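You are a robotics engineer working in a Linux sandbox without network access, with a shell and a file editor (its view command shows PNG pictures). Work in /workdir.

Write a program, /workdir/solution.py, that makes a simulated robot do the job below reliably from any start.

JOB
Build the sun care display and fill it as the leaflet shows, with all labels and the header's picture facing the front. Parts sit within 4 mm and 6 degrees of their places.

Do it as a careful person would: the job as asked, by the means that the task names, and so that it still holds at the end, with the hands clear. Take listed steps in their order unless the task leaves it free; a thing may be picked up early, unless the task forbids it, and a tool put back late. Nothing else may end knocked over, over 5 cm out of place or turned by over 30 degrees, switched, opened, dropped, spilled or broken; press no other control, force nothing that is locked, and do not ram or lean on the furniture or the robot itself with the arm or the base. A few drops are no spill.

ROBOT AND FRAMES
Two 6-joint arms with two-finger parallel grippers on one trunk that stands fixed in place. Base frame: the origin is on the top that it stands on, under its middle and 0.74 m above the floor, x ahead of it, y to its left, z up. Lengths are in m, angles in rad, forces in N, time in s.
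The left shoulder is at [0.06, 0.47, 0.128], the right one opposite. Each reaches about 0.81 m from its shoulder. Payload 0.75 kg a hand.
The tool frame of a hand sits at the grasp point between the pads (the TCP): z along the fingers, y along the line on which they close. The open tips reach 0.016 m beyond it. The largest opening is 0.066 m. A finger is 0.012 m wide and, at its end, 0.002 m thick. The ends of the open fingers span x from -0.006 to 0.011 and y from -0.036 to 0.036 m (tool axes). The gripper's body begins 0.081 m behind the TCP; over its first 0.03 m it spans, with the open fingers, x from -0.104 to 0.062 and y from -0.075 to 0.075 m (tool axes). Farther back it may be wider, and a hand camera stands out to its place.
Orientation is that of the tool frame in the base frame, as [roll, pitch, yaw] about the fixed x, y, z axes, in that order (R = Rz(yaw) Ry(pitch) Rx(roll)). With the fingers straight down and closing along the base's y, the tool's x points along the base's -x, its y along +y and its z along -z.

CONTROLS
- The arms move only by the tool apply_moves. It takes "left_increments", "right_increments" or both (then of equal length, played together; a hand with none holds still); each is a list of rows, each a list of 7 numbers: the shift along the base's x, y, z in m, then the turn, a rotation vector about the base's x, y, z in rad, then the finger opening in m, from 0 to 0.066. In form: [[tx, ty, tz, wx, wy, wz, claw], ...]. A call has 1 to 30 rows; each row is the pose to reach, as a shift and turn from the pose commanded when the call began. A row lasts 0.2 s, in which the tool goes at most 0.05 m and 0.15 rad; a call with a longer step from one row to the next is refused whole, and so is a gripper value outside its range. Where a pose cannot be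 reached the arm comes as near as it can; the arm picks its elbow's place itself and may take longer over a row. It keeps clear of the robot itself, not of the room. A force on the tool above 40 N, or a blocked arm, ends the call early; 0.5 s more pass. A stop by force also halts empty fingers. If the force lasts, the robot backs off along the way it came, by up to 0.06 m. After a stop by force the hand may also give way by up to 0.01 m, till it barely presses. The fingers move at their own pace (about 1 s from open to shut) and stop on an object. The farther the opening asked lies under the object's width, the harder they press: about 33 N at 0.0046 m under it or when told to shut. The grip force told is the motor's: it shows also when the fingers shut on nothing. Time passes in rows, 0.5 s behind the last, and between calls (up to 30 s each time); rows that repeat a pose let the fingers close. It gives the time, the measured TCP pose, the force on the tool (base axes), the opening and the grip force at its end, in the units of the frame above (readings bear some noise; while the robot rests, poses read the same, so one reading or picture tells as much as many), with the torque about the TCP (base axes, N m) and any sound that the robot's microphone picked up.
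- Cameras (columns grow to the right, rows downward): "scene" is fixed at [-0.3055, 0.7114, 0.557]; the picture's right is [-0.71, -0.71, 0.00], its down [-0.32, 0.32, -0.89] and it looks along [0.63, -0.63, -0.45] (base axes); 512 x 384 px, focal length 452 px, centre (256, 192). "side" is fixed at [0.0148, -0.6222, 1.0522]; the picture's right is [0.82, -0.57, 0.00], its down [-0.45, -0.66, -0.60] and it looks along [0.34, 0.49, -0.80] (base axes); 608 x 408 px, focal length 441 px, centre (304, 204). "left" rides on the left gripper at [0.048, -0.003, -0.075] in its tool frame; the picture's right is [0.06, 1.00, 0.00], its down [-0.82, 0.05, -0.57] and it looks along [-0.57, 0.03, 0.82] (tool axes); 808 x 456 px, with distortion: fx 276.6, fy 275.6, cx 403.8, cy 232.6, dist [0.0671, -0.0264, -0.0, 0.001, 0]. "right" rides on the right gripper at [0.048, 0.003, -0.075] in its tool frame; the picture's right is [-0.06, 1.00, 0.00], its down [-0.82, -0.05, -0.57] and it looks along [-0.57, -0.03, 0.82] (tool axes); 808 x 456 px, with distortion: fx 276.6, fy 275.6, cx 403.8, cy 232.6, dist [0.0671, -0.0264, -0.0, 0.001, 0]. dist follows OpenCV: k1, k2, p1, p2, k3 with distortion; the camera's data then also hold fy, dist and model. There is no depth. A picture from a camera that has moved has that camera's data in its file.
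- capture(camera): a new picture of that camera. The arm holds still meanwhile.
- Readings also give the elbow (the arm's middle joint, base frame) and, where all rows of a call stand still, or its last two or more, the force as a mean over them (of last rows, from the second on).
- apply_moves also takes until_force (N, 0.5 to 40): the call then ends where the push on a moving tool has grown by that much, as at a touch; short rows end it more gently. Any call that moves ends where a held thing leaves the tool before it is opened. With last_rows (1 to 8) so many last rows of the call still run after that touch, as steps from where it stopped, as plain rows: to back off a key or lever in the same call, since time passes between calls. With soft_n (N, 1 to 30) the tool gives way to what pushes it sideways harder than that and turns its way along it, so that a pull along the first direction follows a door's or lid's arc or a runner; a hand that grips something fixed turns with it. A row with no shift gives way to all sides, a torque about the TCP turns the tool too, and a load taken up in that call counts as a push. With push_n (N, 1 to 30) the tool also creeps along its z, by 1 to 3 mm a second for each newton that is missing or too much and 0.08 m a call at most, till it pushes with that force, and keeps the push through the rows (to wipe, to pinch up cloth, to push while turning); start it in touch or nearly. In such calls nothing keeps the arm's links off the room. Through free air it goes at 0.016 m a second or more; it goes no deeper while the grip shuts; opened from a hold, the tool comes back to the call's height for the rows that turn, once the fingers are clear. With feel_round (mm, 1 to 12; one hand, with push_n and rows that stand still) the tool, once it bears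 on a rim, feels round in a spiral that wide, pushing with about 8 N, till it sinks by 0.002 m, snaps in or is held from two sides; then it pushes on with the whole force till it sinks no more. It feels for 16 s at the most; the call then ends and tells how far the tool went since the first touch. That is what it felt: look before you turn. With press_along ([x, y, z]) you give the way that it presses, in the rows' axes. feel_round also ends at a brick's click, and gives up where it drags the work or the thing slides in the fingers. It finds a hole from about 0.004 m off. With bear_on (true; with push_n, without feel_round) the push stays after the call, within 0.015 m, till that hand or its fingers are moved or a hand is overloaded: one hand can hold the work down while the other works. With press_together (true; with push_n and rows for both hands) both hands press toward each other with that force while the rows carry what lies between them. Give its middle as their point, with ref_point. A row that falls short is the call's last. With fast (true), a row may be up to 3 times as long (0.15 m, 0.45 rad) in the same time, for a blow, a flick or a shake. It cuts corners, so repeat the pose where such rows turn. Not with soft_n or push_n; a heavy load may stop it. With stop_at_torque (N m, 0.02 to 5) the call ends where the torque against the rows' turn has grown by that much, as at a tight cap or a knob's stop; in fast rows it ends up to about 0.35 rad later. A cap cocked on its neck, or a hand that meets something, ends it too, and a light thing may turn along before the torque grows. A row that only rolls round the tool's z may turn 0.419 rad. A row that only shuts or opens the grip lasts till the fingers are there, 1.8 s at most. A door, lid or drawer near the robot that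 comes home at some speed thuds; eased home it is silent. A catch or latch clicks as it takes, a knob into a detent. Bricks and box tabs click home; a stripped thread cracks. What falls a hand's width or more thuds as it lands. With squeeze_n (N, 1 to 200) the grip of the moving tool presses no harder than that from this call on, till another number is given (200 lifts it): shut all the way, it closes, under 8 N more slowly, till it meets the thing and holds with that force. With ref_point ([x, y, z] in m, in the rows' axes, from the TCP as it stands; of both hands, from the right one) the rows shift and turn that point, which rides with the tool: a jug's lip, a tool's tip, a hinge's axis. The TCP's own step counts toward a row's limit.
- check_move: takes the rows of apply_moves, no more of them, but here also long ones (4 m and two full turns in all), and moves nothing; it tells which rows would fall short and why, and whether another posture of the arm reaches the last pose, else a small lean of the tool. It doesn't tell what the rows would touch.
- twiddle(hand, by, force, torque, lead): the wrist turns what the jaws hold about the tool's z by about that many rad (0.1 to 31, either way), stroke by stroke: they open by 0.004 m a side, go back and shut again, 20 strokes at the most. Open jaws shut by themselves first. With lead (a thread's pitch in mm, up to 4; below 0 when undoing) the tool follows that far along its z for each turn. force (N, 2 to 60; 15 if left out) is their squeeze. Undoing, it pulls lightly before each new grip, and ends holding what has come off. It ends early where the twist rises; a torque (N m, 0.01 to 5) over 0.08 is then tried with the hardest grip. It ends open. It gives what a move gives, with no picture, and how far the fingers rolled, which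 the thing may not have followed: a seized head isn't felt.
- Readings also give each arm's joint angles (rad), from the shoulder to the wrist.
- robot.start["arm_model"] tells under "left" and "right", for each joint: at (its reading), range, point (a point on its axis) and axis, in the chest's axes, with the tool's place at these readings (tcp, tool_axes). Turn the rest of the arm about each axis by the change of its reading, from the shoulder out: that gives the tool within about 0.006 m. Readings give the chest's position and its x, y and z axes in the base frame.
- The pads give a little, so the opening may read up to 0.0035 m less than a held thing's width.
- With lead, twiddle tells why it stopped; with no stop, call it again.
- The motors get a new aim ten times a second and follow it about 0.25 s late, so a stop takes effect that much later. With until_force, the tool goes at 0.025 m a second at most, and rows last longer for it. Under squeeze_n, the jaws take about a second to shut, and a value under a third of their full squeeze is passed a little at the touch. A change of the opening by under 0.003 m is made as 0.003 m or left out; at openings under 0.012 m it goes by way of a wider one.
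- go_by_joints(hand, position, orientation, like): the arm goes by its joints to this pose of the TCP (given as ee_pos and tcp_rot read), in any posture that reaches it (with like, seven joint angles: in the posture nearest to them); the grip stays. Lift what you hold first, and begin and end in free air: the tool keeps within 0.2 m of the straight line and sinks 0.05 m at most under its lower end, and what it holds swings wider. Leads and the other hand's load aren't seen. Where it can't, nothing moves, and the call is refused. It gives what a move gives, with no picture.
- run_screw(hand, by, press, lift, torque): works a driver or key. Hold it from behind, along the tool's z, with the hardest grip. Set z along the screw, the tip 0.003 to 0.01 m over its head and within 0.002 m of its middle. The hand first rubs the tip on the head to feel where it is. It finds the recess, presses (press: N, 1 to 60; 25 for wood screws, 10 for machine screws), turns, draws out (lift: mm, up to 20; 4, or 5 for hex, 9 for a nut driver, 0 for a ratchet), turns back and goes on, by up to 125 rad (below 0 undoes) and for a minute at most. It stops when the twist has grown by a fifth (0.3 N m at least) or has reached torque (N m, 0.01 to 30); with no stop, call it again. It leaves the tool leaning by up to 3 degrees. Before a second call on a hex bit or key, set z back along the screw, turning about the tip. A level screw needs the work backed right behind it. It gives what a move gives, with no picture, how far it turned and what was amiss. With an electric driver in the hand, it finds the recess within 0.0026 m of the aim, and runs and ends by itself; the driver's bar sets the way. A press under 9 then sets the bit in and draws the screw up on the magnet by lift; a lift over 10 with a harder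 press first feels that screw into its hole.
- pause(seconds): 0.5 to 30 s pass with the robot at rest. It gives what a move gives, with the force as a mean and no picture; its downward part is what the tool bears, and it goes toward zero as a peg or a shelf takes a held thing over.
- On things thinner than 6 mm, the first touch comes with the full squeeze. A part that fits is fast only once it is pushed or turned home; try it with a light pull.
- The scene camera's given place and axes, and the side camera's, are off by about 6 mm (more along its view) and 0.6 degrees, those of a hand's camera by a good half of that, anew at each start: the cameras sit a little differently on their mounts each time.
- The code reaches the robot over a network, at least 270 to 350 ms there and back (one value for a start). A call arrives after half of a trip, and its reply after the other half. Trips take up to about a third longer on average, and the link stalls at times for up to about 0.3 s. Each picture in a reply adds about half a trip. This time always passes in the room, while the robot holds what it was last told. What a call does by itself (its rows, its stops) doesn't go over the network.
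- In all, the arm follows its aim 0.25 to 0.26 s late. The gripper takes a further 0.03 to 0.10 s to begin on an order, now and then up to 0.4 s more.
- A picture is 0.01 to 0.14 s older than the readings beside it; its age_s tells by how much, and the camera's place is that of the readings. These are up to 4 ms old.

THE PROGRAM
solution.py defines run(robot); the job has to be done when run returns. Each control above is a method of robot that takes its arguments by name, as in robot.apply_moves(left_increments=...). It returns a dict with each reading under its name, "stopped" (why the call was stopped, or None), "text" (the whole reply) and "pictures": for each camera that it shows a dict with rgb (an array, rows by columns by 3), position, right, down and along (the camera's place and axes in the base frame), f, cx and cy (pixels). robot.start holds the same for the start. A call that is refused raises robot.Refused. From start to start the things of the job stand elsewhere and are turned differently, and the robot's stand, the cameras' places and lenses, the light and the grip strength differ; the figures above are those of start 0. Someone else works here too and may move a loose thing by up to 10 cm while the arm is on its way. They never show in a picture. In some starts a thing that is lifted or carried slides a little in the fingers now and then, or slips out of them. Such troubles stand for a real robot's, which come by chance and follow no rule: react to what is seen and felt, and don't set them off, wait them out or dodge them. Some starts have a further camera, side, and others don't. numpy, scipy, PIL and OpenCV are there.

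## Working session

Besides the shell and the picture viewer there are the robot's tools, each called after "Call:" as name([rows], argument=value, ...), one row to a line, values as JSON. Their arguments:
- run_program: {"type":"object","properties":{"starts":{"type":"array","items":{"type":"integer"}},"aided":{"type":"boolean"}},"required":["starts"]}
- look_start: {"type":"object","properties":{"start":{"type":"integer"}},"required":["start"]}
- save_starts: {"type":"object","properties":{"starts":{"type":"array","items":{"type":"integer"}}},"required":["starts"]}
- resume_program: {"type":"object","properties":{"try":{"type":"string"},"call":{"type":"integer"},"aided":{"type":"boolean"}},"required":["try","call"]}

Start 0 reads:
t: 0.0
left_ee_pos: [0.3995, 0.3442, 0.2439]
left_tcp_rot: [3.138, -0.009, -3.141]
left_contact_force: [-0.5, -0.1, -0.2]
left_moment: [-0.01, 0.0, 0.02]
left_finger_gap: 0.066
left_grip_force: 0.0
left_joint angles: [0.356, 0.017, 0.0, 1.499, 0.0, 1.637, 0.354]
left_elbow: [0.1211, 0.4481, 0.4271]
right_ee_pos: [0.3759, -0.6514, 0.2281]
right_tcp_rot: [3.126, -0.031, -3.142]
right_contact_force: [0.5, -0.1, -0.3]
right_moment: [-0.02, 0.04, 0.01]
right_finger_gap: 0.066
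right_grip_force: 0.0
right_joint angles: [-0.52, 0.04, 0.0, 1.522, -0.002, 1.616, -0.52]
right_elbow: [0.1219, -0.5059, 0.425]
chest position: [0.0, 0.0, 0.128]
chest axes: [[1.0, 0.0, 0.0], [0.0, 1.0, 0.0], [0.0, 0.0, 1.0]]
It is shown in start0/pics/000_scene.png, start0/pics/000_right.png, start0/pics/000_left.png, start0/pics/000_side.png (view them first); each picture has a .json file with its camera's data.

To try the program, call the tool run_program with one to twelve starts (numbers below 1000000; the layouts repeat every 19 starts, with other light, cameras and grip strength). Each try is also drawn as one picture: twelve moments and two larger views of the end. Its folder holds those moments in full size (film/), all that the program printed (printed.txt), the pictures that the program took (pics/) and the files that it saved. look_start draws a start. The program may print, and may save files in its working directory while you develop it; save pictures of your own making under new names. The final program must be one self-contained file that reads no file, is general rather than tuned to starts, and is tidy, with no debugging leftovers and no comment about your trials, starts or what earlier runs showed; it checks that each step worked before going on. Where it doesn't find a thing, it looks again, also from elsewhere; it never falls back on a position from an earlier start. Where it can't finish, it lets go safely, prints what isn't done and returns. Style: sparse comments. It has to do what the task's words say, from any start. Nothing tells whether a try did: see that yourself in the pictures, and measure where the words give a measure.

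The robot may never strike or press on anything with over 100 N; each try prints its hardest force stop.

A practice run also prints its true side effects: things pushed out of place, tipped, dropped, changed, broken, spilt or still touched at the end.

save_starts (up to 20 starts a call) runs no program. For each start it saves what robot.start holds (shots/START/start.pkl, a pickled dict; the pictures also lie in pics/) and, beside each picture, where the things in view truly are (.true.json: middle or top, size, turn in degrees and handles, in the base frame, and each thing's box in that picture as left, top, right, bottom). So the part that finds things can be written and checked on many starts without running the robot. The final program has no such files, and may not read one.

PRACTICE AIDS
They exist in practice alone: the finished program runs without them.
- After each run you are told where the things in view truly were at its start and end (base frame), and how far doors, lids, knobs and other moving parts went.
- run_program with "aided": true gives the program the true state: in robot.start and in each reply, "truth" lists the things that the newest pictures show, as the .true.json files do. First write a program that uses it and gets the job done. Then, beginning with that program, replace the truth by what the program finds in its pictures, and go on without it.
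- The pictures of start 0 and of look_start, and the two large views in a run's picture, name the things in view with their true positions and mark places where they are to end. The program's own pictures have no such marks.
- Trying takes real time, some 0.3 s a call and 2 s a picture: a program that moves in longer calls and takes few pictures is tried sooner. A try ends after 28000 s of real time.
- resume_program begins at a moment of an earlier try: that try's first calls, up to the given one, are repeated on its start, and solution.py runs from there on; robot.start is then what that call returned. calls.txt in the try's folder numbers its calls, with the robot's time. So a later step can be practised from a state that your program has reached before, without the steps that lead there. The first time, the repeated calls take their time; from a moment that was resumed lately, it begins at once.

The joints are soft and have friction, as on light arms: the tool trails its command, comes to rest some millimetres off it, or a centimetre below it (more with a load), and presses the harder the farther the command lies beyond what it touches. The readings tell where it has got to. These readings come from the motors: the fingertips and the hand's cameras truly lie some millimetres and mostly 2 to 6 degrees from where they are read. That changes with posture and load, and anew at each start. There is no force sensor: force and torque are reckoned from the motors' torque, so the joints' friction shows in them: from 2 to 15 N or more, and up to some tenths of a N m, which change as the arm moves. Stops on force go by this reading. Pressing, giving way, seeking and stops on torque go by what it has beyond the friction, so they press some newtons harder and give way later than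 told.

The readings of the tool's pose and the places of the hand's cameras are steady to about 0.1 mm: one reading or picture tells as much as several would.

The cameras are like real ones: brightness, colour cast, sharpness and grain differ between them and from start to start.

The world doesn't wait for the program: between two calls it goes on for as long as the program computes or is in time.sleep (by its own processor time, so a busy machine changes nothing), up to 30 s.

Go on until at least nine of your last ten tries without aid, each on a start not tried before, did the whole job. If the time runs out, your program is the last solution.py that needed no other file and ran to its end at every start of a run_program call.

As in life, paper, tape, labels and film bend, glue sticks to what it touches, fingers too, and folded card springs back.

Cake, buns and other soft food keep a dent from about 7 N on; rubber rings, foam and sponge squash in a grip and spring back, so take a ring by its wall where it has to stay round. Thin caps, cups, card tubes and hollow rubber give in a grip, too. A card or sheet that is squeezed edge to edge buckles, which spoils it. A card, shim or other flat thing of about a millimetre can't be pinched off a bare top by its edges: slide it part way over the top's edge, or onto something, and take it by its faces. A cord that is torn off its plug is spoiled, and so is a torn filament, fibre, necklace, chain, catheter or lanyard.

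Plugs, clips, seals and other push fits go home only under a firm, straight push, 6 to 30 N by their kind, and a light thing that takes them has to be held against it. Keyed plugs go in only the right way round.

```bash
cd /workdir; ls -laR . | head -50; for f in start0/pics/*.json; do echo $f; cat $f; echo; done; nproc; python3 -V; pip list 2>/dev/null | head -50
```

```text
.:
total 16
drwxr-xr-x  4 agent agent 4096 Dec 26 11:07 .
drwxr-xr-x 22 root  root  4096 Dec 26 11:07 ..
drwxr-xr-x  2 agent agent 4096 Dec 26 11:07 pics
drwxr-xr-x  3 agent agent 4096 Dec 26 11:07 start0

./pics:
total 8
drwxr-xr-x 2 agent agent 4096 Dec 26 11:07 .
drwxr-xr-x 4 agent agent 4096 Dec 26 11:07 ..

./start0:
total 12
drwxr-xr-x 3 agent agent 4096 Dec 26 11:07 .
drwxr-xr-x 4 agent agent 4096 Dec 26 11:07 ..
drwxr-xr-x 2 agent agent 4096 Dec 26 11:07 pics

./start0/pics:
total 1672
drwxr-xr-x 2 agent agent   4096 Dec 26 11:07 .
drwxr-xr-x 3 agent agent   4096 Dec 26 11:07 ..
-rw-r--r-- 1 agent agent    271 Jan  1  1970 000_left.json
-rw-r--r-- 1 agent agent 455429 Jan  1  1970 000_left.png
-rw-r--r-- 1 agent agent    272 Jan  1  1970 000_right.json
-rw-r--r-- 1 agent agent 540916 Jan  1  1970 000_right.png
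-rw-r--r-- 1 agent agent    199 Jan  1  1970 000_scene.json
-rw-r--r-- 1 agent agent 326404 Jan  1  1970 000_scene.png
-rw-r--r-- 1 agent agent    198 Jan  1  1970 000_side.json
-rw-r--r-- 1 agent agent 354649 Jan  1  1970 000_side.png
start0/pics/000_left.json
{"position": [0.3526, 0.3411, 0.3188], "right": [-0.0599, 0.9982, 0.004], "down": [0.8214, 0.047, 0.5685], "along": [0.5673, 0.0373, -0.8227], "f": 276.6, "cx": 403.8, "cy": 232.6, "fy": 275.6, "dist": [0.0671, -0.0264, -0.0, 0.001, 0], "model": "radial", "age_s": 0.029}
start0/pics/000_right.json
{"position": [0.3295, -0.6493, 0.3051], "right": [0.0608, 0.998, 0.0142], "down": [0.834, -0.0587, 0.5486], "along": [0.5484, -0.0215, -0.836], "f": 276.6, "cx": 403.8, "cy": 232.6, "fy": 275.6, "dist": [0.0671, -0.0264, -0.0, 0.001, 0], "model": "radial", "age_s": 0.021}
start0/pics/000_scene.json
{"position": [-0.3055, 0.7114, 0.557], "right": [-0.7061, -0.7081, 0.0], "down": [-0.3181, 0.3172, -0.8934], "along": [0.6327, -0.6308, -0.4492], "f": 452.0, "cx": 256.0, "cy": 192.0, "age_s": 0.087}
start0/pics/000_side.json
{"position": [0.0148, -0.6222, 1.0522], "right": [0.8239, -0.5667, 0.0], "down": [-0.4549, -0.6614, -0.5964], "along": [0.338, 0.4914, -0.8027], "f": 440.6, "cx": 304.0, "cy": 204.0, "age_s": 0.106}
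2
Python 3.13.15
```

View /workdir/start0/pics/000_scene.png

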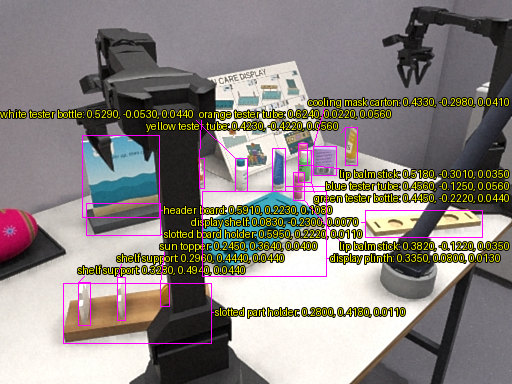

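View /workdir/start0/pics/000_side.png

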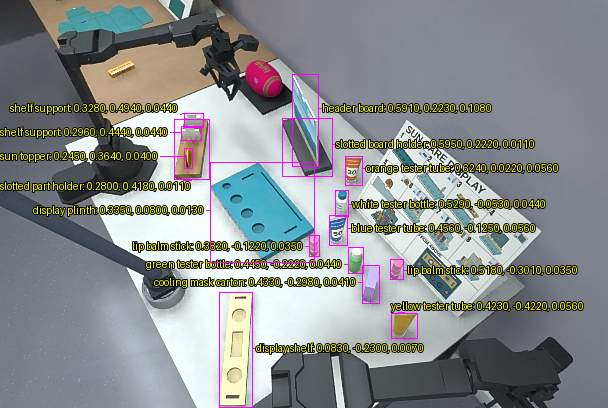

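View /workdir/start0/pics/000_left.png

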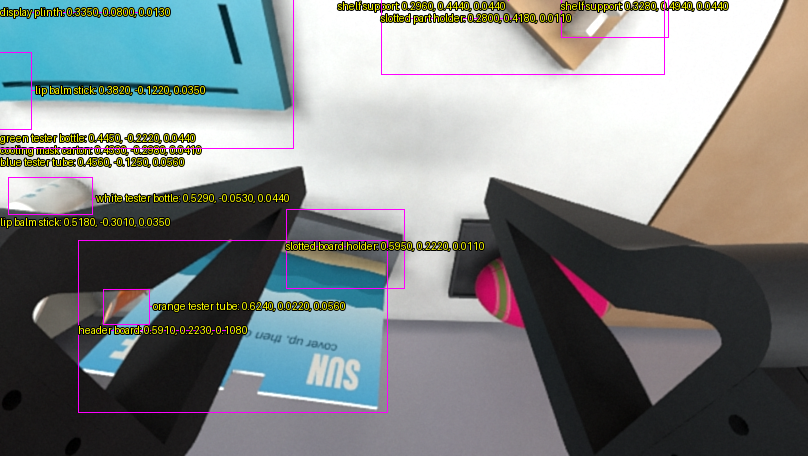

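View /workdir/start0/pics/000_right.png

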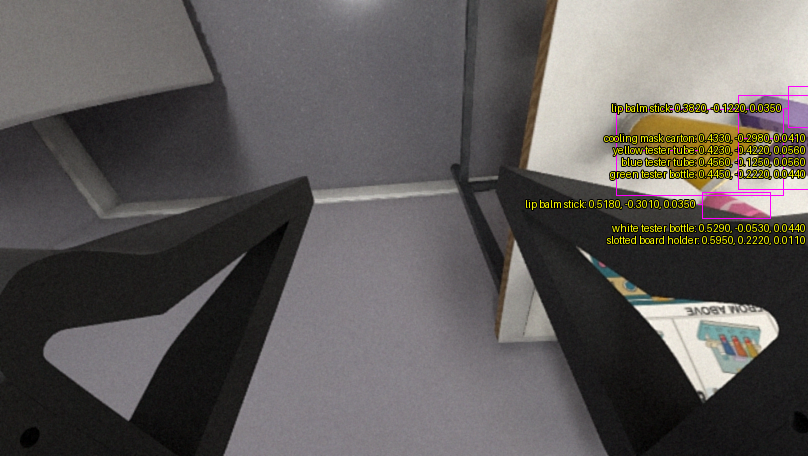

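Call:
save_starts(starts=[0,1,2,3,4,5,6,7,8,9,10,11,12,13,14,15,16,17,18])

```text
shots/0: start.pkl, pics/000_scene.true.json, pics/000_right.true.json, pics/000_left.true.json, pics/000_side.true.json
shots/1: start.pkl, pics/000_scene.true.json, pics/000_right.true.json, pics/000_left.true.json, pics/000_side.true.json
shots/2: start.pkl, pics/000_scene.true.json, pics/000_right.true.json, pics/000_left.true.json, pics/000_side.true.json
shots/3: start.pkl, pics/000_scene.true.json, pics/000_right.true.json, pics/000_left.true.json, pics/000_side.true.json
shots/4: start.pkl, pics/000_scene.true.json, pics/000_right.true.json, pics/000_left.true.json, pics/000_side.true.json
shots/5: start.pkl, pics/000_scene.true.json, pics/000_right.true.json, pics/000_left.true.json, pics/000_side.true.json
shots/6: start.pkl, pics/000_scene.true.json, pics/000_right.true.json, pics/000_left.true.json, pics/000_side.true.json
shots/7: start.pkl, pics/000_scene.true.json, pics/000_right.true.json, pics/000_left.true.json, pics/000_side.true.json
shots/8: start.pkl, pics/000_scene.true.json, pics/000_right.true.json, pics/000_left.true.json, pics/000_side.true.json
shots/9: start.pkl, pics/000_scene.true.json, pics/000_right.true.json, pics/000_left.true.json, pics/000_side.true.json
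shots/10: start.pkl, pics/000_scene.true.json, pics/000_right.true.json, pics/000_left.true.json, pics/000_side.true.json
shots/11: start.pkl, pics/000_scene.true.json, pics/000_right.true.json, pics/000_left.true.json, pics/000_side.true.json
shots/12: start.pkl, pics/000_scene.true.json, pics/000_right.true.json, pics/000_left.true.json, pics/000_side.true.json
shots/13: start.pkl, pics/000_scene.true.json, pics/000_right.true.json, pics/000_left.true.json, pics/000_side.true.json
shots/14: start.pkl, pics/000_scene.true.json, pics/000_right.true.json, pics/000_left.true.json, pics/000_side.true.json
shots/15: start.pkl, pics/000_scene.true.json, pics/000_right.true.json, pics/000_left.true.json, pics/000_side.true.json
shots/16: start.pkl, pics/000_scene.true.json, pics/000_right.true.json, pics/000_left.true.json, pics/000_side.true.json
shots/17: start.pkl, pics/000_scene.true.json, pics/000_right.true.json, pics/000_left.true.json, pics/000_side.true.json
shots/18: start.pkl, pics/000_scene.true.json, pics/000_right.true.json, pics/000_left.true.json, pics/000_side.true.json
```

```bash
cd /workdir; cat shots/0/pics/000_side.true.json; echo; python3 -c "
import pickle
s=pickle.load(open('shots/0/start.pkl','rb'))
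for k,v in s.items():
    if k=='pictures':
        for c,p in v.items(): print(c,{a:(b.shape if a=='rgb' else b) for a,b in p.items()})
    else: print(k,':',v)
"
```

```text
{"time_s": 0.0, "things": [{"name": "shelf support", "centre": [0.328, 0.494, 0.044], "size": [0.006, 0.056, 0.071], "yaw": -122.0, "tilt": 0, "foot_top_z": [0.008, 0.079], "box": [184, 113, 203, 127]}, {"name": "shelf support", "centre": [0.296, 0.444, 0.044], "size": [0.006, 0.056, 0.071], "yaw": -122.0, "tilt": 0, "foot_top_z": [0.008, 0.079], "box": [181, 126, 201, 140]}, {"name": "display shelf", "centre": [0.083, -0.23, 0.007], "size": [0.27, 0.056, 0.014], "yaw": -124.0, "tilt": 0, "foot_top_z": [0.0, 0.014], "box": [219, 292, 252, 407]}, {"name": "header board", "centre": [0.591, 0.223, 0.108], "size": [0.22, 0.004, 0.205], "yaw": -106.0, "tilt": 2, "foot_top_z": [0.006, 0.211], "box": [292, 74, 318, 166]}, {"name": "sun topper", "centre": [0.245, 0.364, 0.04], "size": [0.06, 0.012, 0.051], "yaw": -122.0, "tilt": 0, "foot_top_z": [0.014, 0.065], "box": [184, 148, 192, 168]}, {"name": "yellow tester tube", "centre": [0.423, -0.422, 0.056], "size": [0.048, 0.034, 0.112], "yaw": 146.0, "tilt": 0, "foot_top_z": [0.0, 0.112], "box": [391, 313, 417, 338]}, {"name": "orange tester tube", "centre": [0.624, 0.022, 0.056], "size": [0.048, 0.034, 0.112], "yaw": -39.0, "tilt": 0, "foot_top_z": [0.0, 0.112], "box": [345, 156, 362, 185]}, {"name": "blue tester tube", "centre": [0.456, -0.125, 0.056], "size": [0.048, 0.034, 0.112], "yaw": -18.0, "tilt": 0, "foot_top_z": [0.0, 0.112], "box": [329, 215, 347, 245]}, {"name": "green tester bottle", "centre": [0.445, -0.222, 0.044], "size": [0.034, 0.034, 0.088], "yaw": 175.0, "tilt": 0, "foot_top_z": [0.0, 0.088], "box": [348, 247, 363, 273]}, {"name": "white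 tester bottle", "centre": [0.529, -0.053, 0.044], "size": [0.034, 0.034, 0.088], "yaw": -69.0, "tilt": 0, "foot_top_z": [0.0, 0.088], "box": [335, 190, 348, 216]}, {"name": "cooling mask carton", "centre": [0.433, -0.298, 0.041], "size": [0.06, 0.024, 0.082], "yaw": 39.0, "tilt": 0, "foot_top_z": [0.0, 0.082], "box": [362, 265, 379, 303]}, {"name": "lip balm stick", "centre": [0.518, -0.301, 0.035], "size": [0.024, 0.024, 0.07], "yaw": 109.0, "tilt": 0, "foot_top_z": [0.0, 0.07], "box": [390, 259, 403, 279]}, {"name": "lip balm stick", "centre": [0.382, -0.122, 0.035], "size": [0.024, 0.024, 0.07], "yaw": -55.0, "tilt": 0, "foot_top_z": [0.0, 0.07], "box": [309, 235, 319, 256]}, {"name": "slotted part holder", "centre": [0.28, 0.418, 0.011], "size": [0.244, 0.08, 0.022], "yaw": -122.0, "tilt": 0, "foot_top_z": [0.0, 0.022], "box": [174, 119, 209, 179]}, {"name": "slotted board holder", "centre": [0.595, 0.222, 0.011], "size": [0.244, 0.09, 0.022], "yaw": -106.0, "tilt": 0, "foot_top_z": [0.0, 0.022], "box": [282, 118, 332, 176]}, {"name": "display plinth", "centre": [0.335, 0.08, 0.013], "size": [0.3, 0.17, 0.026], "yaw": -90.0, "tilt": 0, "foot_top_z": [0.0, 0.026], "box": [210, 162, 314, 262]}]}
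stopped : None
text : t: 0.0
left_ee_pos: [0.3995, 0.3442, 0.2439]
left_tcp_rot: [3.138, -0.009, -3.141]
left_contact_force: [-0.5, -0.1, -0.2]
left_moment: [-0.01, 0.0, 0.02]
left_finger_gap: 0.066
left_grip_force: 0.0
left_joint angles: [0.356, 0.017, 0.0, 1.499, 0.0, 1.637, 0.354]
left_elbow: [0.1211, 0.4481, 0.4271]
right_ee_pos: [0.3759, -0.6514, 0.2281]
right_tcp_rot: [3.126, -0.031, -3.142]
right_contact_force: [0.5, -0.1, -0.3]
right_moment: [-0.02, 0.04, 0.01]
right_finger_gap: 0.066
right_grip_force: 0.0
right_joint angles: [-0.52, 0.04, 0.0, 1.522, -0.002, 1.616, -0.52]
right_elbow: [0.1219, -0.5059, 0.425]
chest position: [0.0, 0.0, 0.128]
chest axes: [[1.0, 0.0, 0.0], [0.0, 1.0, 0.0], [0.0, 0.0, 1.0]]
t : 0.0
left_ee_pos : [0.3995, 0.3442, 0.2439]
left_tcp_rot : [3.138, -0.009, -3.141]
left_contact_force : [-0.5, -0.1, -0.2]
left_moment : [-0.01, 0.0, 0.02]
left_finger_gap : 0.066
left_grip_force : 0.0
left_joint angles : [0.356, 0.017, 0.0, 1.499, 0.0, 1.637, 0.354]
left_elbow : [0.1211, 0.4481, 0.4271]
right_ee_pos : [0.3759, -0.6514, 0.2281]
right_tcp_rot : [3.126, -0.031, -3.142]
right_contact_force : [0.5, -0.1, -0.3]
right_moment : [-0.02, 0.04, 0.01]
right_finger_gap : 0.066
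right_grip_force : 0.0
right_joint angles : [-0.52, 0.04, 0.0, 1.522, -0.002, 1.616, -0.52]
right_elbow : [0.1219, -0.5059, 0.425]
chest position : [0.0, 0.0, 0.128]
chest axes : [[1.0, 0.0, 0.0], [0.0, 1.0, 0.0], [0.0, 0.0, 1.0]]
scene {'position': array([-0.3055,  0.7114,  0.557 ]), 'right': array([-0.7061, -0.7081,  0.    ]), 'down': array([-0.3181,  0.3172, -0.8934]), 'along': array([ 0.6327, -0.6308, -0.4492]), 'f': 452.0, 'cx': 256.0, 'cy': 192.0, 'age_s': 0.087, 'rgb': (384, 512, 3)}
right {'position': array([ 0.3295, -0.6493,  0.3051]), 'right': array([0.0608, 0.998 , 0.0142]), 'down': array([ 0.834 , -0.0587,  0.5486]), 'along': array([ 0.5484, -0.0215, -0.836 ]), 'f': 276.6, 'cx': 403.8, 'cy': 232.6, 'fy': 275.6, 'dist': array([ 0.0671, -0.0264, -0.    ,  0.001 ,  0.    ]), 'model': 'radial', 'age_s': 0.021, 'rgb': (456, 808, 3)}
left {'position': array([0.3526, 0.3411, 0.3188]), 'right': array([-0.0599,  0.9982,  0.004 ]), 'down': array([0.8214, 0.047 , 0.5685]), 'along': array([ 0.5673,  0.0373, -0.8227]), 'f': 276.6, 'cx': 403.8, 'cy': 232.6, 'fy': 275.6, 'dist': array([ 0.0671, -0.0264, -0.    ,  0.001 ,  0.    ]), 'model': 'radial', 'age_s': 0.029, 'rgb': (456, 808, 3)}
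side {'position': array([ 0.0148, -0.6222,  1.0522]), 'right': array([ 0.8239, -0.5667,  0.    ]), 'down': array([-0.4549, -0.6614, -0.5964]), 'along': array([ 0.338 ,  0.4914, -0.8027]), 'f': 440.6, 'cx': 304.0, 'cy': 204.0, 'age_s': 0.106, 'rgb': (408, 608, 3)}
arm_model : {'left': {'at': [0.35517, 0.01693, 0.0, 1.49871, 0.0, 1.63642, 0.3543], 'range': [[-3.05433, 3.05433], [-1.81514, 1.22173], [0.0, 0.0], [0.03491, 3.10669], [-3.05433, 3.05433], [-1.8326, 2.19911], [-3.05433, 3.05433]], 'point': [[0.06, 0.47, -0.048], [0.06, 0.47, 0.0], [0.06, 0.47, 0.0], [0.1206, 0.4475, 0.299], [0.3078, 0.3781, 0.31], [0.4014, 0.3433, 0.3155], [0.4004, 0.3437, 0.2108]], 'axis': [[0.0, 0.0, -1.0], [0.3478, 0.9376, 0.0], [0.0, 0.0, 0.0], [0.3478, 0.9376, 0.0], [-0.9361, 0.3473, -0.0551], [0.3478, 0.9376, -0.0001], [0.0098, -0.0036, 0.9999]], 'slides': [False, False, False, False, False, False, False], 'tcp': [0.3995, 0.344, 0.1158], 'tool_axes': [[-1.0, 0.0002, 0.009], [0.0002, 1.0, 0.0036], [-0.009, 0.0036, -1.0]]}, 'right': {'at': [-0.52063, 0.04032, 0.0, 1.52228, -0.00192, 1.6153, -0.52046], 'range': [[-3.05433, 3.05433], [-1.81514, 1.22173], [0.0, 0.0], [0.03491, 3.10669], [-3.05433, 3.05433], [-1.8326, 2.19911], [-3.05433, 3.05433]], 'point': [[0.06, -0.47, -0.048], [0.06, -0.47, 0.0], [0.06, -0.47, 0.0], [0.1221, -0.5056, 0.2974], [0.2956, -0.6051, 0.299], [0.3823, -0.6548, 0.2999], [0.3789, -0.6531, 0.1952]], 'axis': [[0.0, 0.0, 1.0], [0.4974, 0.8675, 0.0], [0.0, 0.0, 0.0], [0.4974, 0.8675, 0.0], [0.8675, -0.4974, 0.0082], [0.4974, 0.8675, -0.002], [-0.0325, 0.0164, -0.9993]], 'slides': [False, False, False, False, False, False, False], 'tcp': [0.3759, -0.6516, 0.1002], 'tool_axes': [[-0.9995, 0.0007, 0.0317], [0.0012, 0.9999, 0.0163], [-0.0317, 0.0164, -0.9994]]}}
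```

View /workdir/shots/0/pics/000_side.png

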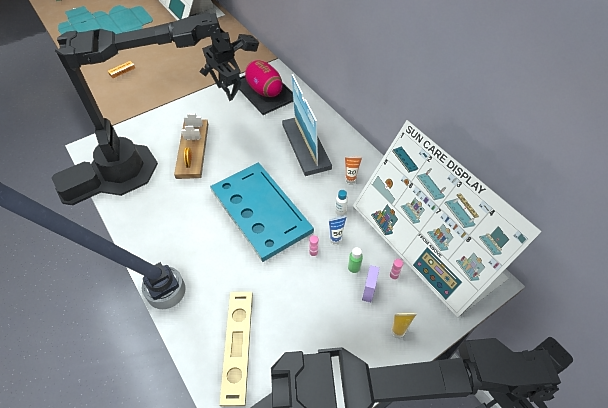

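```bash
cd /workdir; mkdir -p tmp; cat > tmp/mont.py <<'E'
import cv2,numpy as np,sys
def mont(fs,out,cols=3,scale=1,labels=None):
    ims=[cv2.imread(f) if isinstance(f,str) else f for f in fs]
    ims=[cv2.resize(i,None,fx=scale,fy=scale,interpolation=cv2.INTER_AREA if scale<1 else cv2.INTER_CUBIC) for i in ims]
    h=max(i.shape[0] for i in ims);w=max(i.shape[1] for i in ims)
    rows=(len(ims)+cols-1)//cols
    M=np.zeros((rows*h,cols*w,3),np.uint8)
    for k,i in enumerate(ims):
        y,x=k//cols*h,k%cols*w
        M[y:y+i.shape[0],x:x+i.shape[1]]=i
        l=labels[k] if labels else (fs[k][-28:] if isinstance(fs[k],str) else str(k))
        cv2.putText(M,str(l),(x+3,y+14),0,.5,(0,0,0),3);cv2.putText(M,str(l),(x+3,y+14),0,.5,(0,255,255),1)
    cv2.imwrite(out,M)
if __name__=='__main__':
    mont(sys.argv[4:],sys.argv[1],int(sys.argv[2]),float(sys.argv[3]))
E
python3 tmp/mont.py tmp/m1.png 3 1 $(for i in 1 2 3 4 5 6 7 8 9; do echo shots/$i/pics/000_side.png; done)
python3 tmp/mont.py tmp/m2.png 3 1 $(for i in 10 11 12 13 14 15 16 17 18; do echo shots/$i/pics/000_side.png; done)
python3 - <<'E'
import json,glob,pickle
for s in range(19):
    T={}
    for f in glob.glob(f'shots/{s}/pics/*.true.json'):
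        for t in json.load(open(f))['things']:
            T[(t['name'],tuple(t['centre']))]=t
    st=pickle.load(open(f'shots/{s}/start.pkl','rb'))
    print('---',s,len(T),st['left_ee_pos'],st['right_ee_pos'],st['arm_model']['left']['point'][1],st['arm_model']['right']['point'][1],st['chest position'])
    if s<4:
      for k in sorted(T): t=T[k];print('  ',t['name'],t['centre'],t['size'],t['yaw'],t['tilt'])
E
```

```text
--- 0 16 [0.3995, 0.3442, 0.2439] [0.3759, -0.6514, 0.2281] [0.06, 0.47, 0.0] [0.06, -0.47, 0.0] [0.0, 0.0, 0.128]
   blue tester tube [0.456, -0.125, 0.056] [0.048, 0.034, 0.112] -18.0 0
   cooling mask carton [0.433, -0.298, 0.041] [0.06, 0.024, 0.082] 39.0 0
   display plinth [0.335, 0.08, 0.013] [0.3, 0.17, 0.026] -90.0 0
   display shelf [0.083, -0.23, 0.007] [0.27, 0.056, 0.014] -124.0 0
   green tester bottle [0.445, -0.222, 0.044] [0.034, 0.034, 0.088] 175.0 0
   header board [0.591, 0.223, 0.108] [0.22, 0.004, 0.205] -106.0 2
   lip balm stick [0.382, -0.122, 0.035] [0.024, 0.024, 0.07] -55.0 0
   lip balm stick [0.518, -0.301, 0.035] [0.024, 0.024, 0.07] 109.0 0
   orange tester tube [0.624, 0.022, 0.056] [0.048, 0.034, 0.112] -39.0 0
   shelf support [0.296, 0.444, 0.044] [0.006, 0.056, 0.071] -122.0 0
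   shelf support [0.328, 0.494, 0.044] [0.006, 0.056, 0.071] -122.0 0
   slotted board holder [0.595, 0.222, 0.011] [0.244, 0.09, 0.022] -106.0 0
   slotted part holder [0.28, 0.418, 0.011] [0.244, 0.08, 0.022] -122.0 0
   sun topper [0.245, 0.364, 0.04] [0.06, 0.012, 0.051] -122.0 0
   white tester bottle [0.529, -0.053, 0.044] [0.034, 0.034, 0.088] -69.0 0
   yellow tester tube [0.423, -0.422, 0.056] [0.048, 0.034, 0.112] 146.0 0
--- 1 16 [0.3296, 0.13, 0.2424] [0.3329, -0.1208, 0.2425] [0.06, 0.47, 0.0] [0.06, -0.47, 0.0] [-0.0001, -0.0001, 0.1282]
   blue tester tube [0.306, -0.206, 0.056] [0.048, 0.034, 0.112] 37.0 0
   cooling mask carton [0.438, -0.181, 0.041] [0.06, 0.024, 0.082] -108.0 0
   display plinth [0.335, 0.08, 0.013] [0.3, 0.17, 0.026] -90.0 0
   display shelf [0.15, -0.124, 0.007] [0.27, 0.056, 0.014] -96.0 0
   green tester bottle [0.48, -0.003, 0.044] [0.034, 0.034, 0.088] -136.0 0
   header board [0.59, 0.229, 0.108] [0.22, 0.004, 0.205] -72.0 2
   lip balm stick [0.271, -0.354, 0.035] [0.024, 0.024, 0.07] 145.0 0
   lip balm stick [0.473, -0.079, 0.035] [0.024, 0.024, 0.07] -104.0 0
   orange tester tube [0.506, -0.156, 0.056] [0.048, 0.034, 0.112] 95.0 0
   shelf support [0.363, 0.461, 0.044] [0.006, 0.056, 0.071] -87.0 0
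   shelf support [0.366, 0.402, 0.044] [0.006, 0.056, 0.071] -87.0 0
   slotted board holder [0.593, 0.23, 0.011] [0.244, 0.09, 0.022] -72.0 0
   slotted part holder [0.368, 0.372, 0.011] [0.244, 0.08, 0.022] -87.0 0
   sun topper [0.371, 0.307, 0.04] [0.06, 0.012, 0.051] -87.0 0
   white tester bottle [0.457, -0.376, 0.044] [0.034, 0.034, 0.088] -79.0 0
   yellow tester tube [0.464, -0.306, 0.056] [0.048, 0.034, 0.112] -136.0 0
--- 2 16 [0.3359, 0.1132, 0.2426] [0.3214, -0.1497, 0.2427] [0.06, 0.47, 0.0] [0.06, -0.47, 0.0] [0.0001, -0.0002, 0.1278]
   blue tester tube [0.159, -0.058, 0.056] [0.048, 0.034, 0.112] -45.0 0
   cooling mask carton [0.57, -0.044, 0.041] [0.06, 0.024, 0.082] -121.0 0
   display plinth [0.335, 0.03, 0.013] [0.3, 0.17, 0.026] -90.0 0
   display shelf [0.212, -0.305, 0.007] [0.27, 0.056, 0.014] -76.0 0
   green tester bottle [0.416, -0.26, 0.044] [0.034, 0.034, 0.088] -121.0 0
   header board [0.629, 0.139, 0.108] [0.22, 0.004, 0.205] -83.0 2
   lip balm stick [0.32, -0.249, 0.035] [0.024, 0.024, 0.07] -132.0 0
   lip balm stick [0.483, -0.15, 0.035] [0.024, 0.024, 0.07] 172.0 0
   orange tester tube [0.421, -0.365, 0.056] [0.048, 0.034, 0.112] 130.0 0
   shelf support [0.307, 0.422, 0.044] [0.006, 0.056, 0.071] -97.0 0
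   shelf support [0.314, 0.482, 0.044] [0.006, 0.056, 0.071] -97.0 0
   slotted board holder [0.632, 0.139, 0.011] [0.244, 0.09, 0.022] -83.0 0
   slotted part holder [0.303, 0.392, 0.011] [0.244, 0.08, 0.022] -97.0 0
   sun topper [0.295, 0.328, 0.04] [0.06, 0.012, 0.051] -97.0 0
   white tester bottle [0.505, 0.003, 0.044] [0.034, 0.034, 0.088] 179.0 0
   yellow tester tube [0.397, -0.453, 0.056] [0.048, 0.034, 0.112] -174.0 0
--- 3 16 [0.3326, 0.1224, 0.242] [0.2969, -0.1941, 0.305] [0.06, 0.47, 0.0] [0.06, -0.47, 0.0] [-0.0001, 0.0001, 0.1278]
   blue tester tube [0.43, -0.21, 0.056] [0.048, 0.034, 0.112] -158.0 0
   cooling mask carton [0.432, -0.409, 0.041] [0.06, 0.024, 0.082] -82.0 0
   display plinth [0.285, -0.07, 0.013] [0.3, 0.17, 0.026] -90.0 0
   display shelf [0.299, -0.581, 0.007] [0.27, 0.056, 0.014] -175.0 0
   green tester bottle [0.403, -0.282, 0.044] [0.034, 0.034, 0.088] -2.0 0
   header board [0.493, 0.043, 0.108] [0.22, 0.004, 0.205] -109.0 2
   lip balm stick [0.107, -0.125, 0.035] [0.024, 0.024, 0.07] -143.0 0
   lip balm stick [0.296, -0.467, 0.035] [0.024, 0.024, 0.07] -85.0 0
   orange tester tube [0.175, -0.343, 0.056] [0.048, 0.034, 0.112] -54.0 0
   shelf support [0.286, 0.37, 0.044] [0.006, 0.056, 0.071] -76.0 0
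   shelf support [0.3, 0.312, 0.044] [0.006, 0.056, 0.071] -76.0 0
   slotted board holder [0.497, 0.041, 0.011] [0.244, 0.09, 0.022] -109.0 0
   slotted part holder [0.307, 0.283, 0.011] [0.244, 0.08, 0.022] -76.0 0
   sun topper [0.323, 0.22, 0.04] [0.06, 0.012, 0.051] -76.0 0
   white tester bottle [0.466, -0.138, 0.044] [0.034, 0.034, 0.088] 40.0 0
   yellow tester tube [0.334, -0.325, 0.056] [0.048, 0.034, 0.112] -88.0 0
--- 4 16 [0.3311, 0.1275, 0.2426] [0.3333, -0.1207, 0.2672] [0.06, 0.47, 0.0] [0.06, -0.47, 0.0] [0.0, -0.0, 0.128]
--- 5 16 [0.3163, 0.1599, 0.275] [0.2642, -0.119, 0.289] [0.06, 0.47, 0.0] [0.06, -0.47, 0.0] [-0.0002, 0.0001, 0.1281]
--- 6 16 [0.343, 0.09, 0.2416] [0.3095, -0.1719, 0.243] [0.06, 0.47, 0.0] [0.06, -0.47, 0.0] [0.0, -0.0001, 0.1279]
--- 7 16 [0.3242, 0.1432, 0.2429] [0.3131, -0.1662, 0.2832] [0.06, 0.47, 0.0] [0.06, -0.47, 0.0] [0.0, 0.0, 0.1281]
--- 8 16 [0.3177, 0.1569, 0.2422] [0.3349, -0.1159, 0.243] [0.06, 0.47, 0.0] [0.06, -0.47, 0.0] [0.0001, 0.0001, 0.1281]
--- 9 16 [0.2829, 0.0651, 0.2768] [0.2922, -0.2, 0.2949] [0.06, 0.47, 0.0] [0.06, -0.47, 0.0] [0.0, -0.0002, 0.128]
--- 10 16 [0.342, 0.0932, 0.2425] [0.308, -0.1757, 0.2761] [0.06, 0.47, 0.0] [0.06, -0.47, 0.0] [-0.0001, 0.0001, 0.128]
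--- 11 16 [0.3424, 0.0922, 0.2411] [0.3026, -0.1844, 0.2432] [0.06, 0.47, 0.0] [0.06, -0.47, 0.0] [-0.0001, -0.0002, 0.128]
--- 12 16 [0.3421, 0.0927, 0.2413] [0.3013, -0.1857, 0.288] [0.06, 0.47, 0.0] [0.06, -0.47, 0.0] [-0.0001, 0.0002, 0.128]
--- 13 16 [0.3399, 0.1016, 0.242] [0.3039, -0.1828, 0.2441] [0.06, 0.47, 0.0] [0.06, -0.47, 0.0] [-0.0, -0.0, 0.1281]
--- 14 16 [0.3378, 0.1088, 0.2425] [0.3533, -0.2243, 0.244] [0.06, 0.47, 0.0] [0.06, -0.47, 0.0] [-0.0003, 0.0, 0.128]
--- 15 16 [0.3132, 0.1662, 0.2431] [0.3411, -0.0958, 0.2418] [0.06, 0.47, 0.0] [0.06, -0.47, 0.0] [-0.0, -0.0001, 0.1279]
--- 16 16 [0.2902, 0.0132, 0.2412] [0.2741, -0.2251, 0.3194] [0.06, 0.47, 0.0] [0.06, -0.47, 0.0] [0.0001, -0.0, 0.128]
--- 17 16 [0.3445, 0.2375, 0.2434] [0.2843, -0.0582, 0.27] [0.06, 0.47, 0.0] [0.06, -0.47, 0.0] [-0.0001, -0.0001, 0.1281]
--- 18 16 [0.3245, 0.1426, 0.2803] [0.324, -0.1422, 0.2429] [0.06, 0.47, 0.0] [0.06, -0.47, 0.0] [0.0, 0.0001, 0.128]
```

View /workdir/tmp/m1.png

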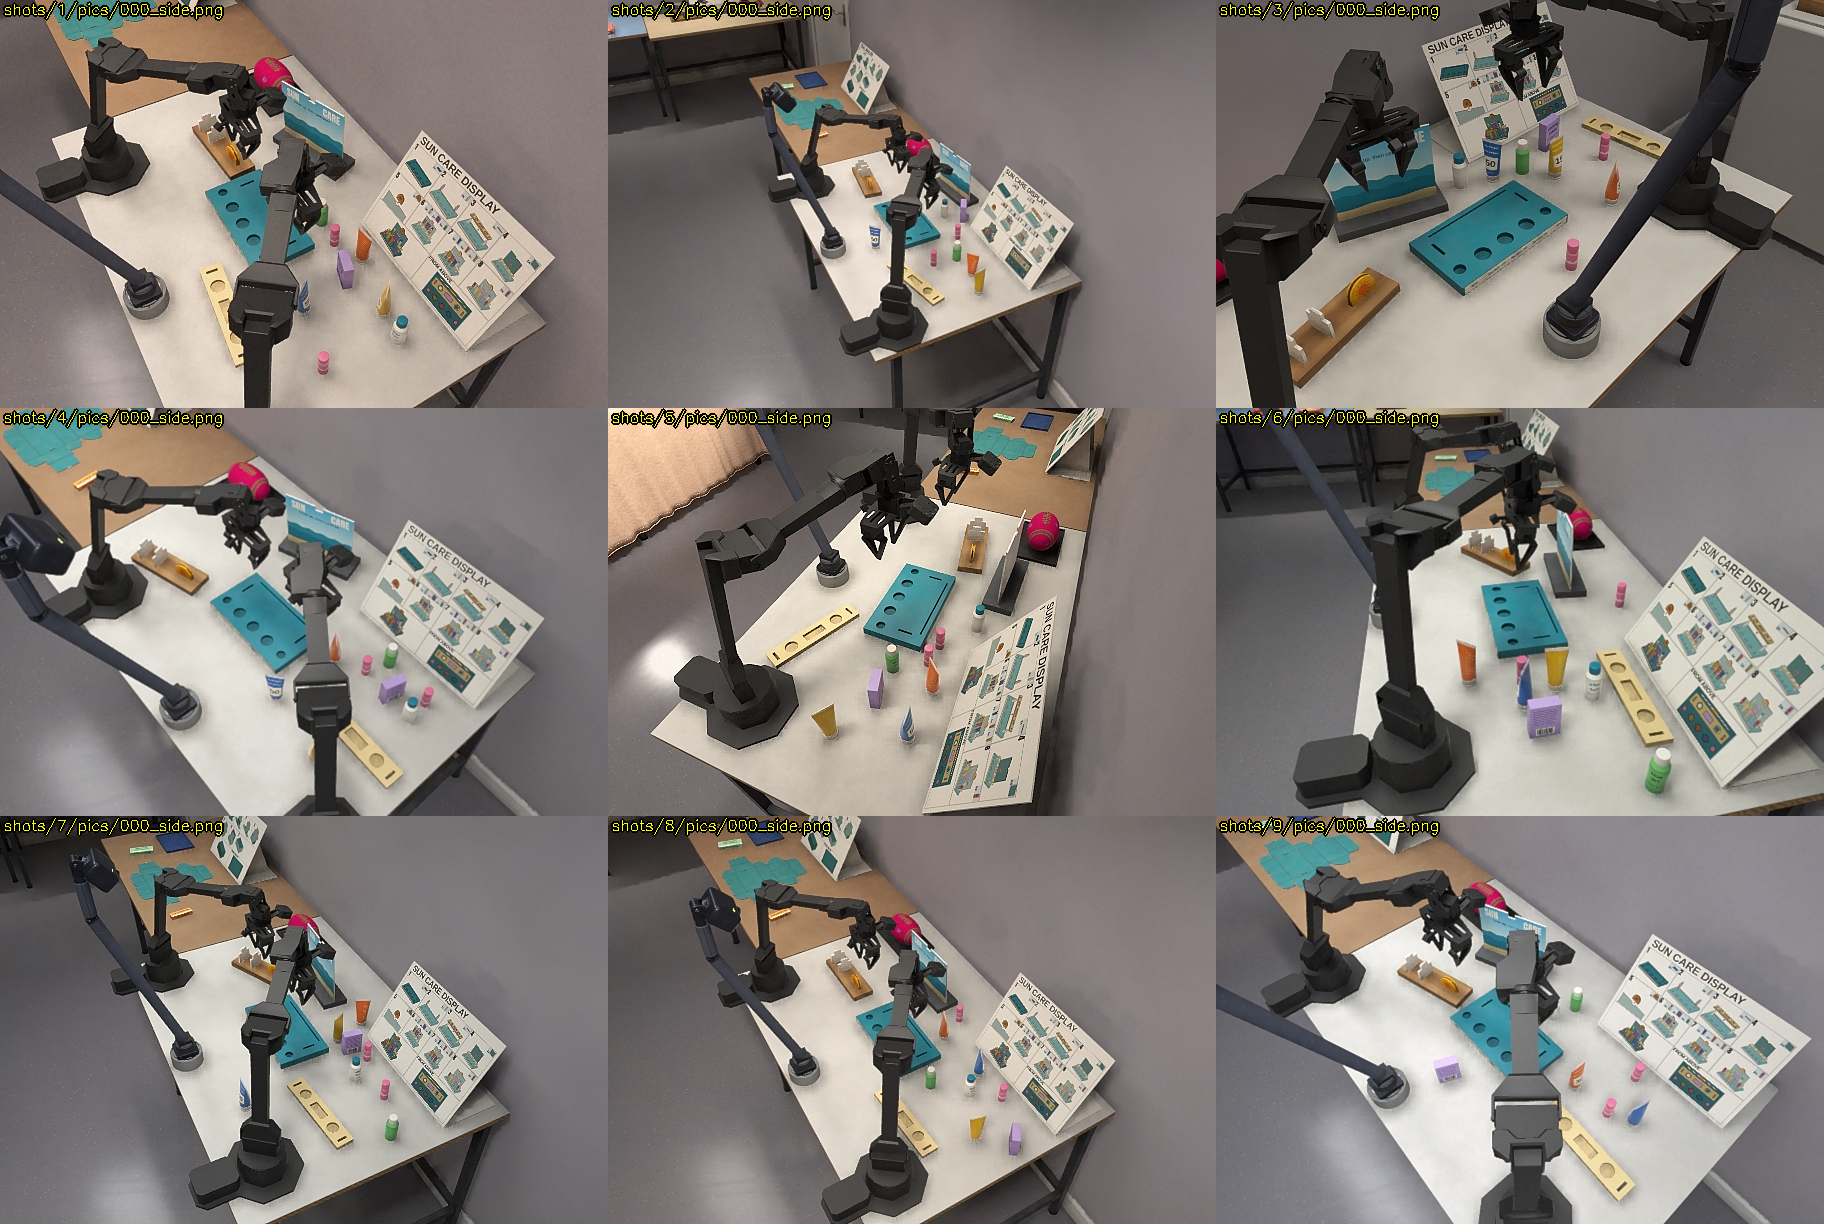

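View /workdir/tmp/m2.png

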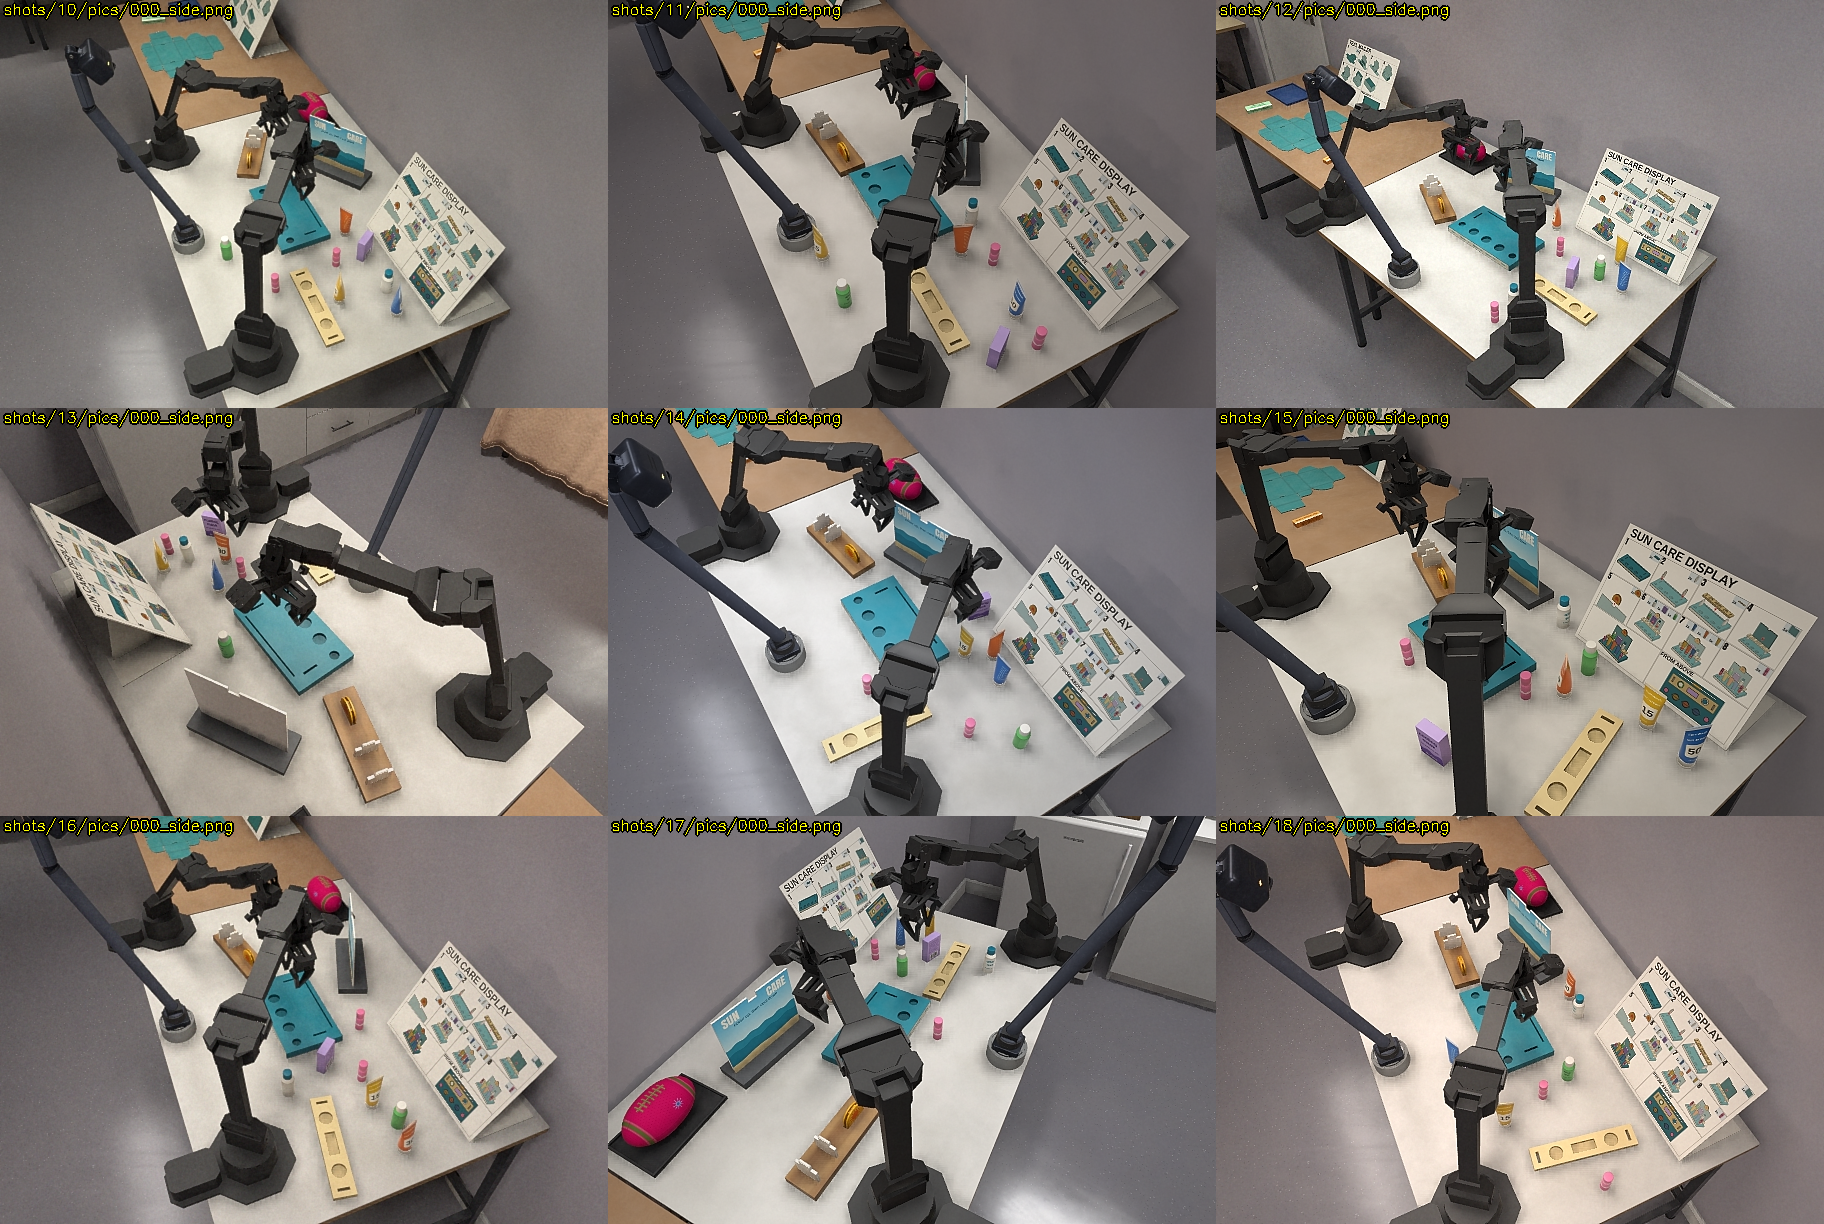

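```bash
cd /workdir; python3 tmp/mont.py tmp/m1.png 4 0.9 $(for i in 1 2 3 4 5 6 7 8 9 10 11 12 13 14 15 16; do echo shots/$i/pics/000_scene.png; done)
cat > tmp/lay.py <<'E'
import json,glob,pickle,cv2,numpy as np,sys
sys.path.insert(0,'tmp')
from mont import mont
def truth(s):
    T={}
    for f in glob.glob(f'shots/{s}/pics/*.true.json'):
        for t in json.load(open(f))['things']:
            T[(t['name'],tuple(t['centre']))]=t
    return [T[k] for k in sorted(T)]
COL={'blue':(255,80,0),'cooling':(255,100,180),'display plinth':(160,160,0),'display shelf':(80,200,220),'green':(0,200,0),'header':(255,200,0),'lip':(180,80,255),'orange':(0,120,255),'shelf support':(90,90,90),'slotted':(40,80,130),'sun':(0,160,255),'white':(130,130,130),'yellow':(0,220,220)}
if __name__=='__main__':
  ims=[]
  for s in range(19):
    im=np.full((270,430,3),255,np.uint8)
    P=lambda x,y:(int(225-y*300),int(245-x*300))
    for y in(.47,-.47):
        cv2.circle(im,P(.06,y),25,(0,0,0),1)
    cv2.circle(im,P(0,0),13,(0,0,0),1)
    for t in truth(s):
        c=[v for k,v in COL.items() if t['name'].startswith(k)][0]
        a=np.radians(t['yaw']);R=np.array([[np.cos(a),-np.sin(a)],[np.sin(a),np.cos(a)]])
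        q=[R@(np.array(t['size'][:2])/2*k)+t['centre'][:2] for k in[(1,1),(1,-1),(-1,-1),(-1,1)]]
        cv2.polylines(im,[np.array([P(*p) for p in q])],True,c,2)
    ims.append(im)
  mont(ims,'tmp/m2.png',4)
  for n in ['display plinth','display shelf','header board','slotted part holder','sun topper']:
    print(n)
    for s in range(19):
        print('  ',s,[(t['centre'][:2],t['yaw']) for t in truth(s) if t['name']==n][0],end='' if s%3!=2 else '\n')
    print()
E
python3 tmp/lay.py
```

```text
display plinth
   0 ([0.335, 0.08], -90.0)   1 ([0.335, 0.08], -90.0)   2 ([0.335, 0.03], -90.0)
   3 ([0.285, -0.07], -90.0)   4 ([0.335, 0.08], -90.0)   5 ([0.285, -0.02], -90.0)
   6 ([0.335, -0.07], -90.0)   7 ([0.335, -0.02], -90.0)   8 ([0.335, -0.02], -90.0)
   9 ([0.335, -0.07], -90.0)   10 ([0.335, -0.02], -90.0)   11 ([0.285, -0.02], -90.0)
   12 ([0.335, -0.07], -90.0)   13 ([0.285, 0.03], -90.0)   14 ([0.285, -0.07], -90.0)
   15 ([0.335, -0.02], -90.0)   16 ([0.335, -0.07], -90.0)   17 ([0.335, 0.08], -90.0)
   18 ([0.335, -0.02], -90.0)
display shelf
   0 ([0.083, -0.23], -124.0)   1 ([0.15, -0.124], -96.0)   2 ([0.212, -0.305], -76.0)
   3 ([0.299, -0.581], -175.0)   4 ([0.282, -0.343], -91.0)   5 ([0.078, -0.229], -114.0)
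   6 ([0.507, -0.388], 90.0)   7 ([0.277, -0.374], -84.0)   8 ([0.193, -0.322], 94.0)
   9 ([0.278, -0.441], -92.0)   10 ([0.269, -0.386], -91.0)   11 ([0.212, -0.339], -92.0)
   12 ([0.265, -0.405], 89.0)   13 ([0.083, -0.192], 85.0)   14 ([0.107, -0.305], -5.0)
   15 ([0.326, -0.407], -164.0)   16 ([0.256, -0.51], 79.0)   17 ([0.267, -0.234], -88.0)
   18 ([0.365, -0.444], -10.0)
header board
   0 ([0.591, 0.223], -106.0)   1 ([0.59, 0.229], -72.0)   2 ([0.629, 0.139], -83.0)
   3 ([0.493, 0.043], -109.0)   4 ([0.615, 0.17], -71.0)   5 ([0.518, 0.177], -91.0)
   6 ([0.506, 0.124], -96.0)   7 ([0.553, 0.144], -93.0)   8 ([0.557, 0.137], -88.0)
   9 ([0.539, 0.135], -69.0)   10 ([0.58, 0.116], -57.0)   11 ([0.54, 0.065], -121.0)
   12 ([0.619, 0.044], -73.0)   13 ([0.52, 0.178], -62.0)   14 ([0.471, 0.076], -70.0)
   15 ([0.579, 0.128], -90.0)   16 ([0.573, 0.055], -112.0)   17 ([0.557, 0.266], -98.0)
   18 ([0.512, 0.2], -80.0)
slotted part holder
   0 ([0.28, 0.418], -122.0)   1 ([0.368, 0.372], -87.0)   2 ([0.303, 0.392], -97.0)
   3 ([0.307, 0.283], -76.0)   4 ([0.237, 0.425], -75.0)   5 ([0.376, 0.313], -80.0)
   6 ([0.319, 0.273], -54.0)   7 ([0.394, 0.319], -64.0)   8 ([0.326, 0.343], -89.0)
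   9 ([0.298, 0.234], -75.0)   10 ([0.333, 0.319], -118.0)   11 ([0.214, 0.273], -86.0)
   12 ([0.331, 0.237], -115.0)   13 ([0.328, 0.348], -107.0)   14 ([0.292, 0.269], -81.0)
   15 ([0.425, 0.292], -102.0)   16 ([0.265, 0.246], -79.0)   17 ([0.254, 0.411], -94.0)
   18 ([0.298, 0.286], -94.0)
sun topper
   0 ([0.245, 0.364], -122.0)   1 ([0.371, 0.307], -87.0)   2 ([0.295, 0.328], -97.0)
   3 ([0.323, 0.22], -76.0)   4 ([0.253, 0.362], -75.0)   5 ([0.387, 0.249], -80.0)
   6 ([0.357, 0.221], -54.0)   7 ([0.423, 0.261], -64.0)   8 ([0.327, 0.278], -89.0)
   9 ([0.315, 0.171], -75.0)   10 ([0.302, 0.262], -118.0)   11 ([0.218, 0.209], -86.0)
   12 ([0.303, 0.178], -115.0)   13 ([0.309, 0.286], -107.0)   14 ([0.302, 0.205], -81.0)
   15 ([0.412, 0.228], -102.0)   16 ([0.277, 0.183], -79.0)   17 ([0.249, 0.346], -94.0)
   18 ([0.294, 0.221], -94.0)
```

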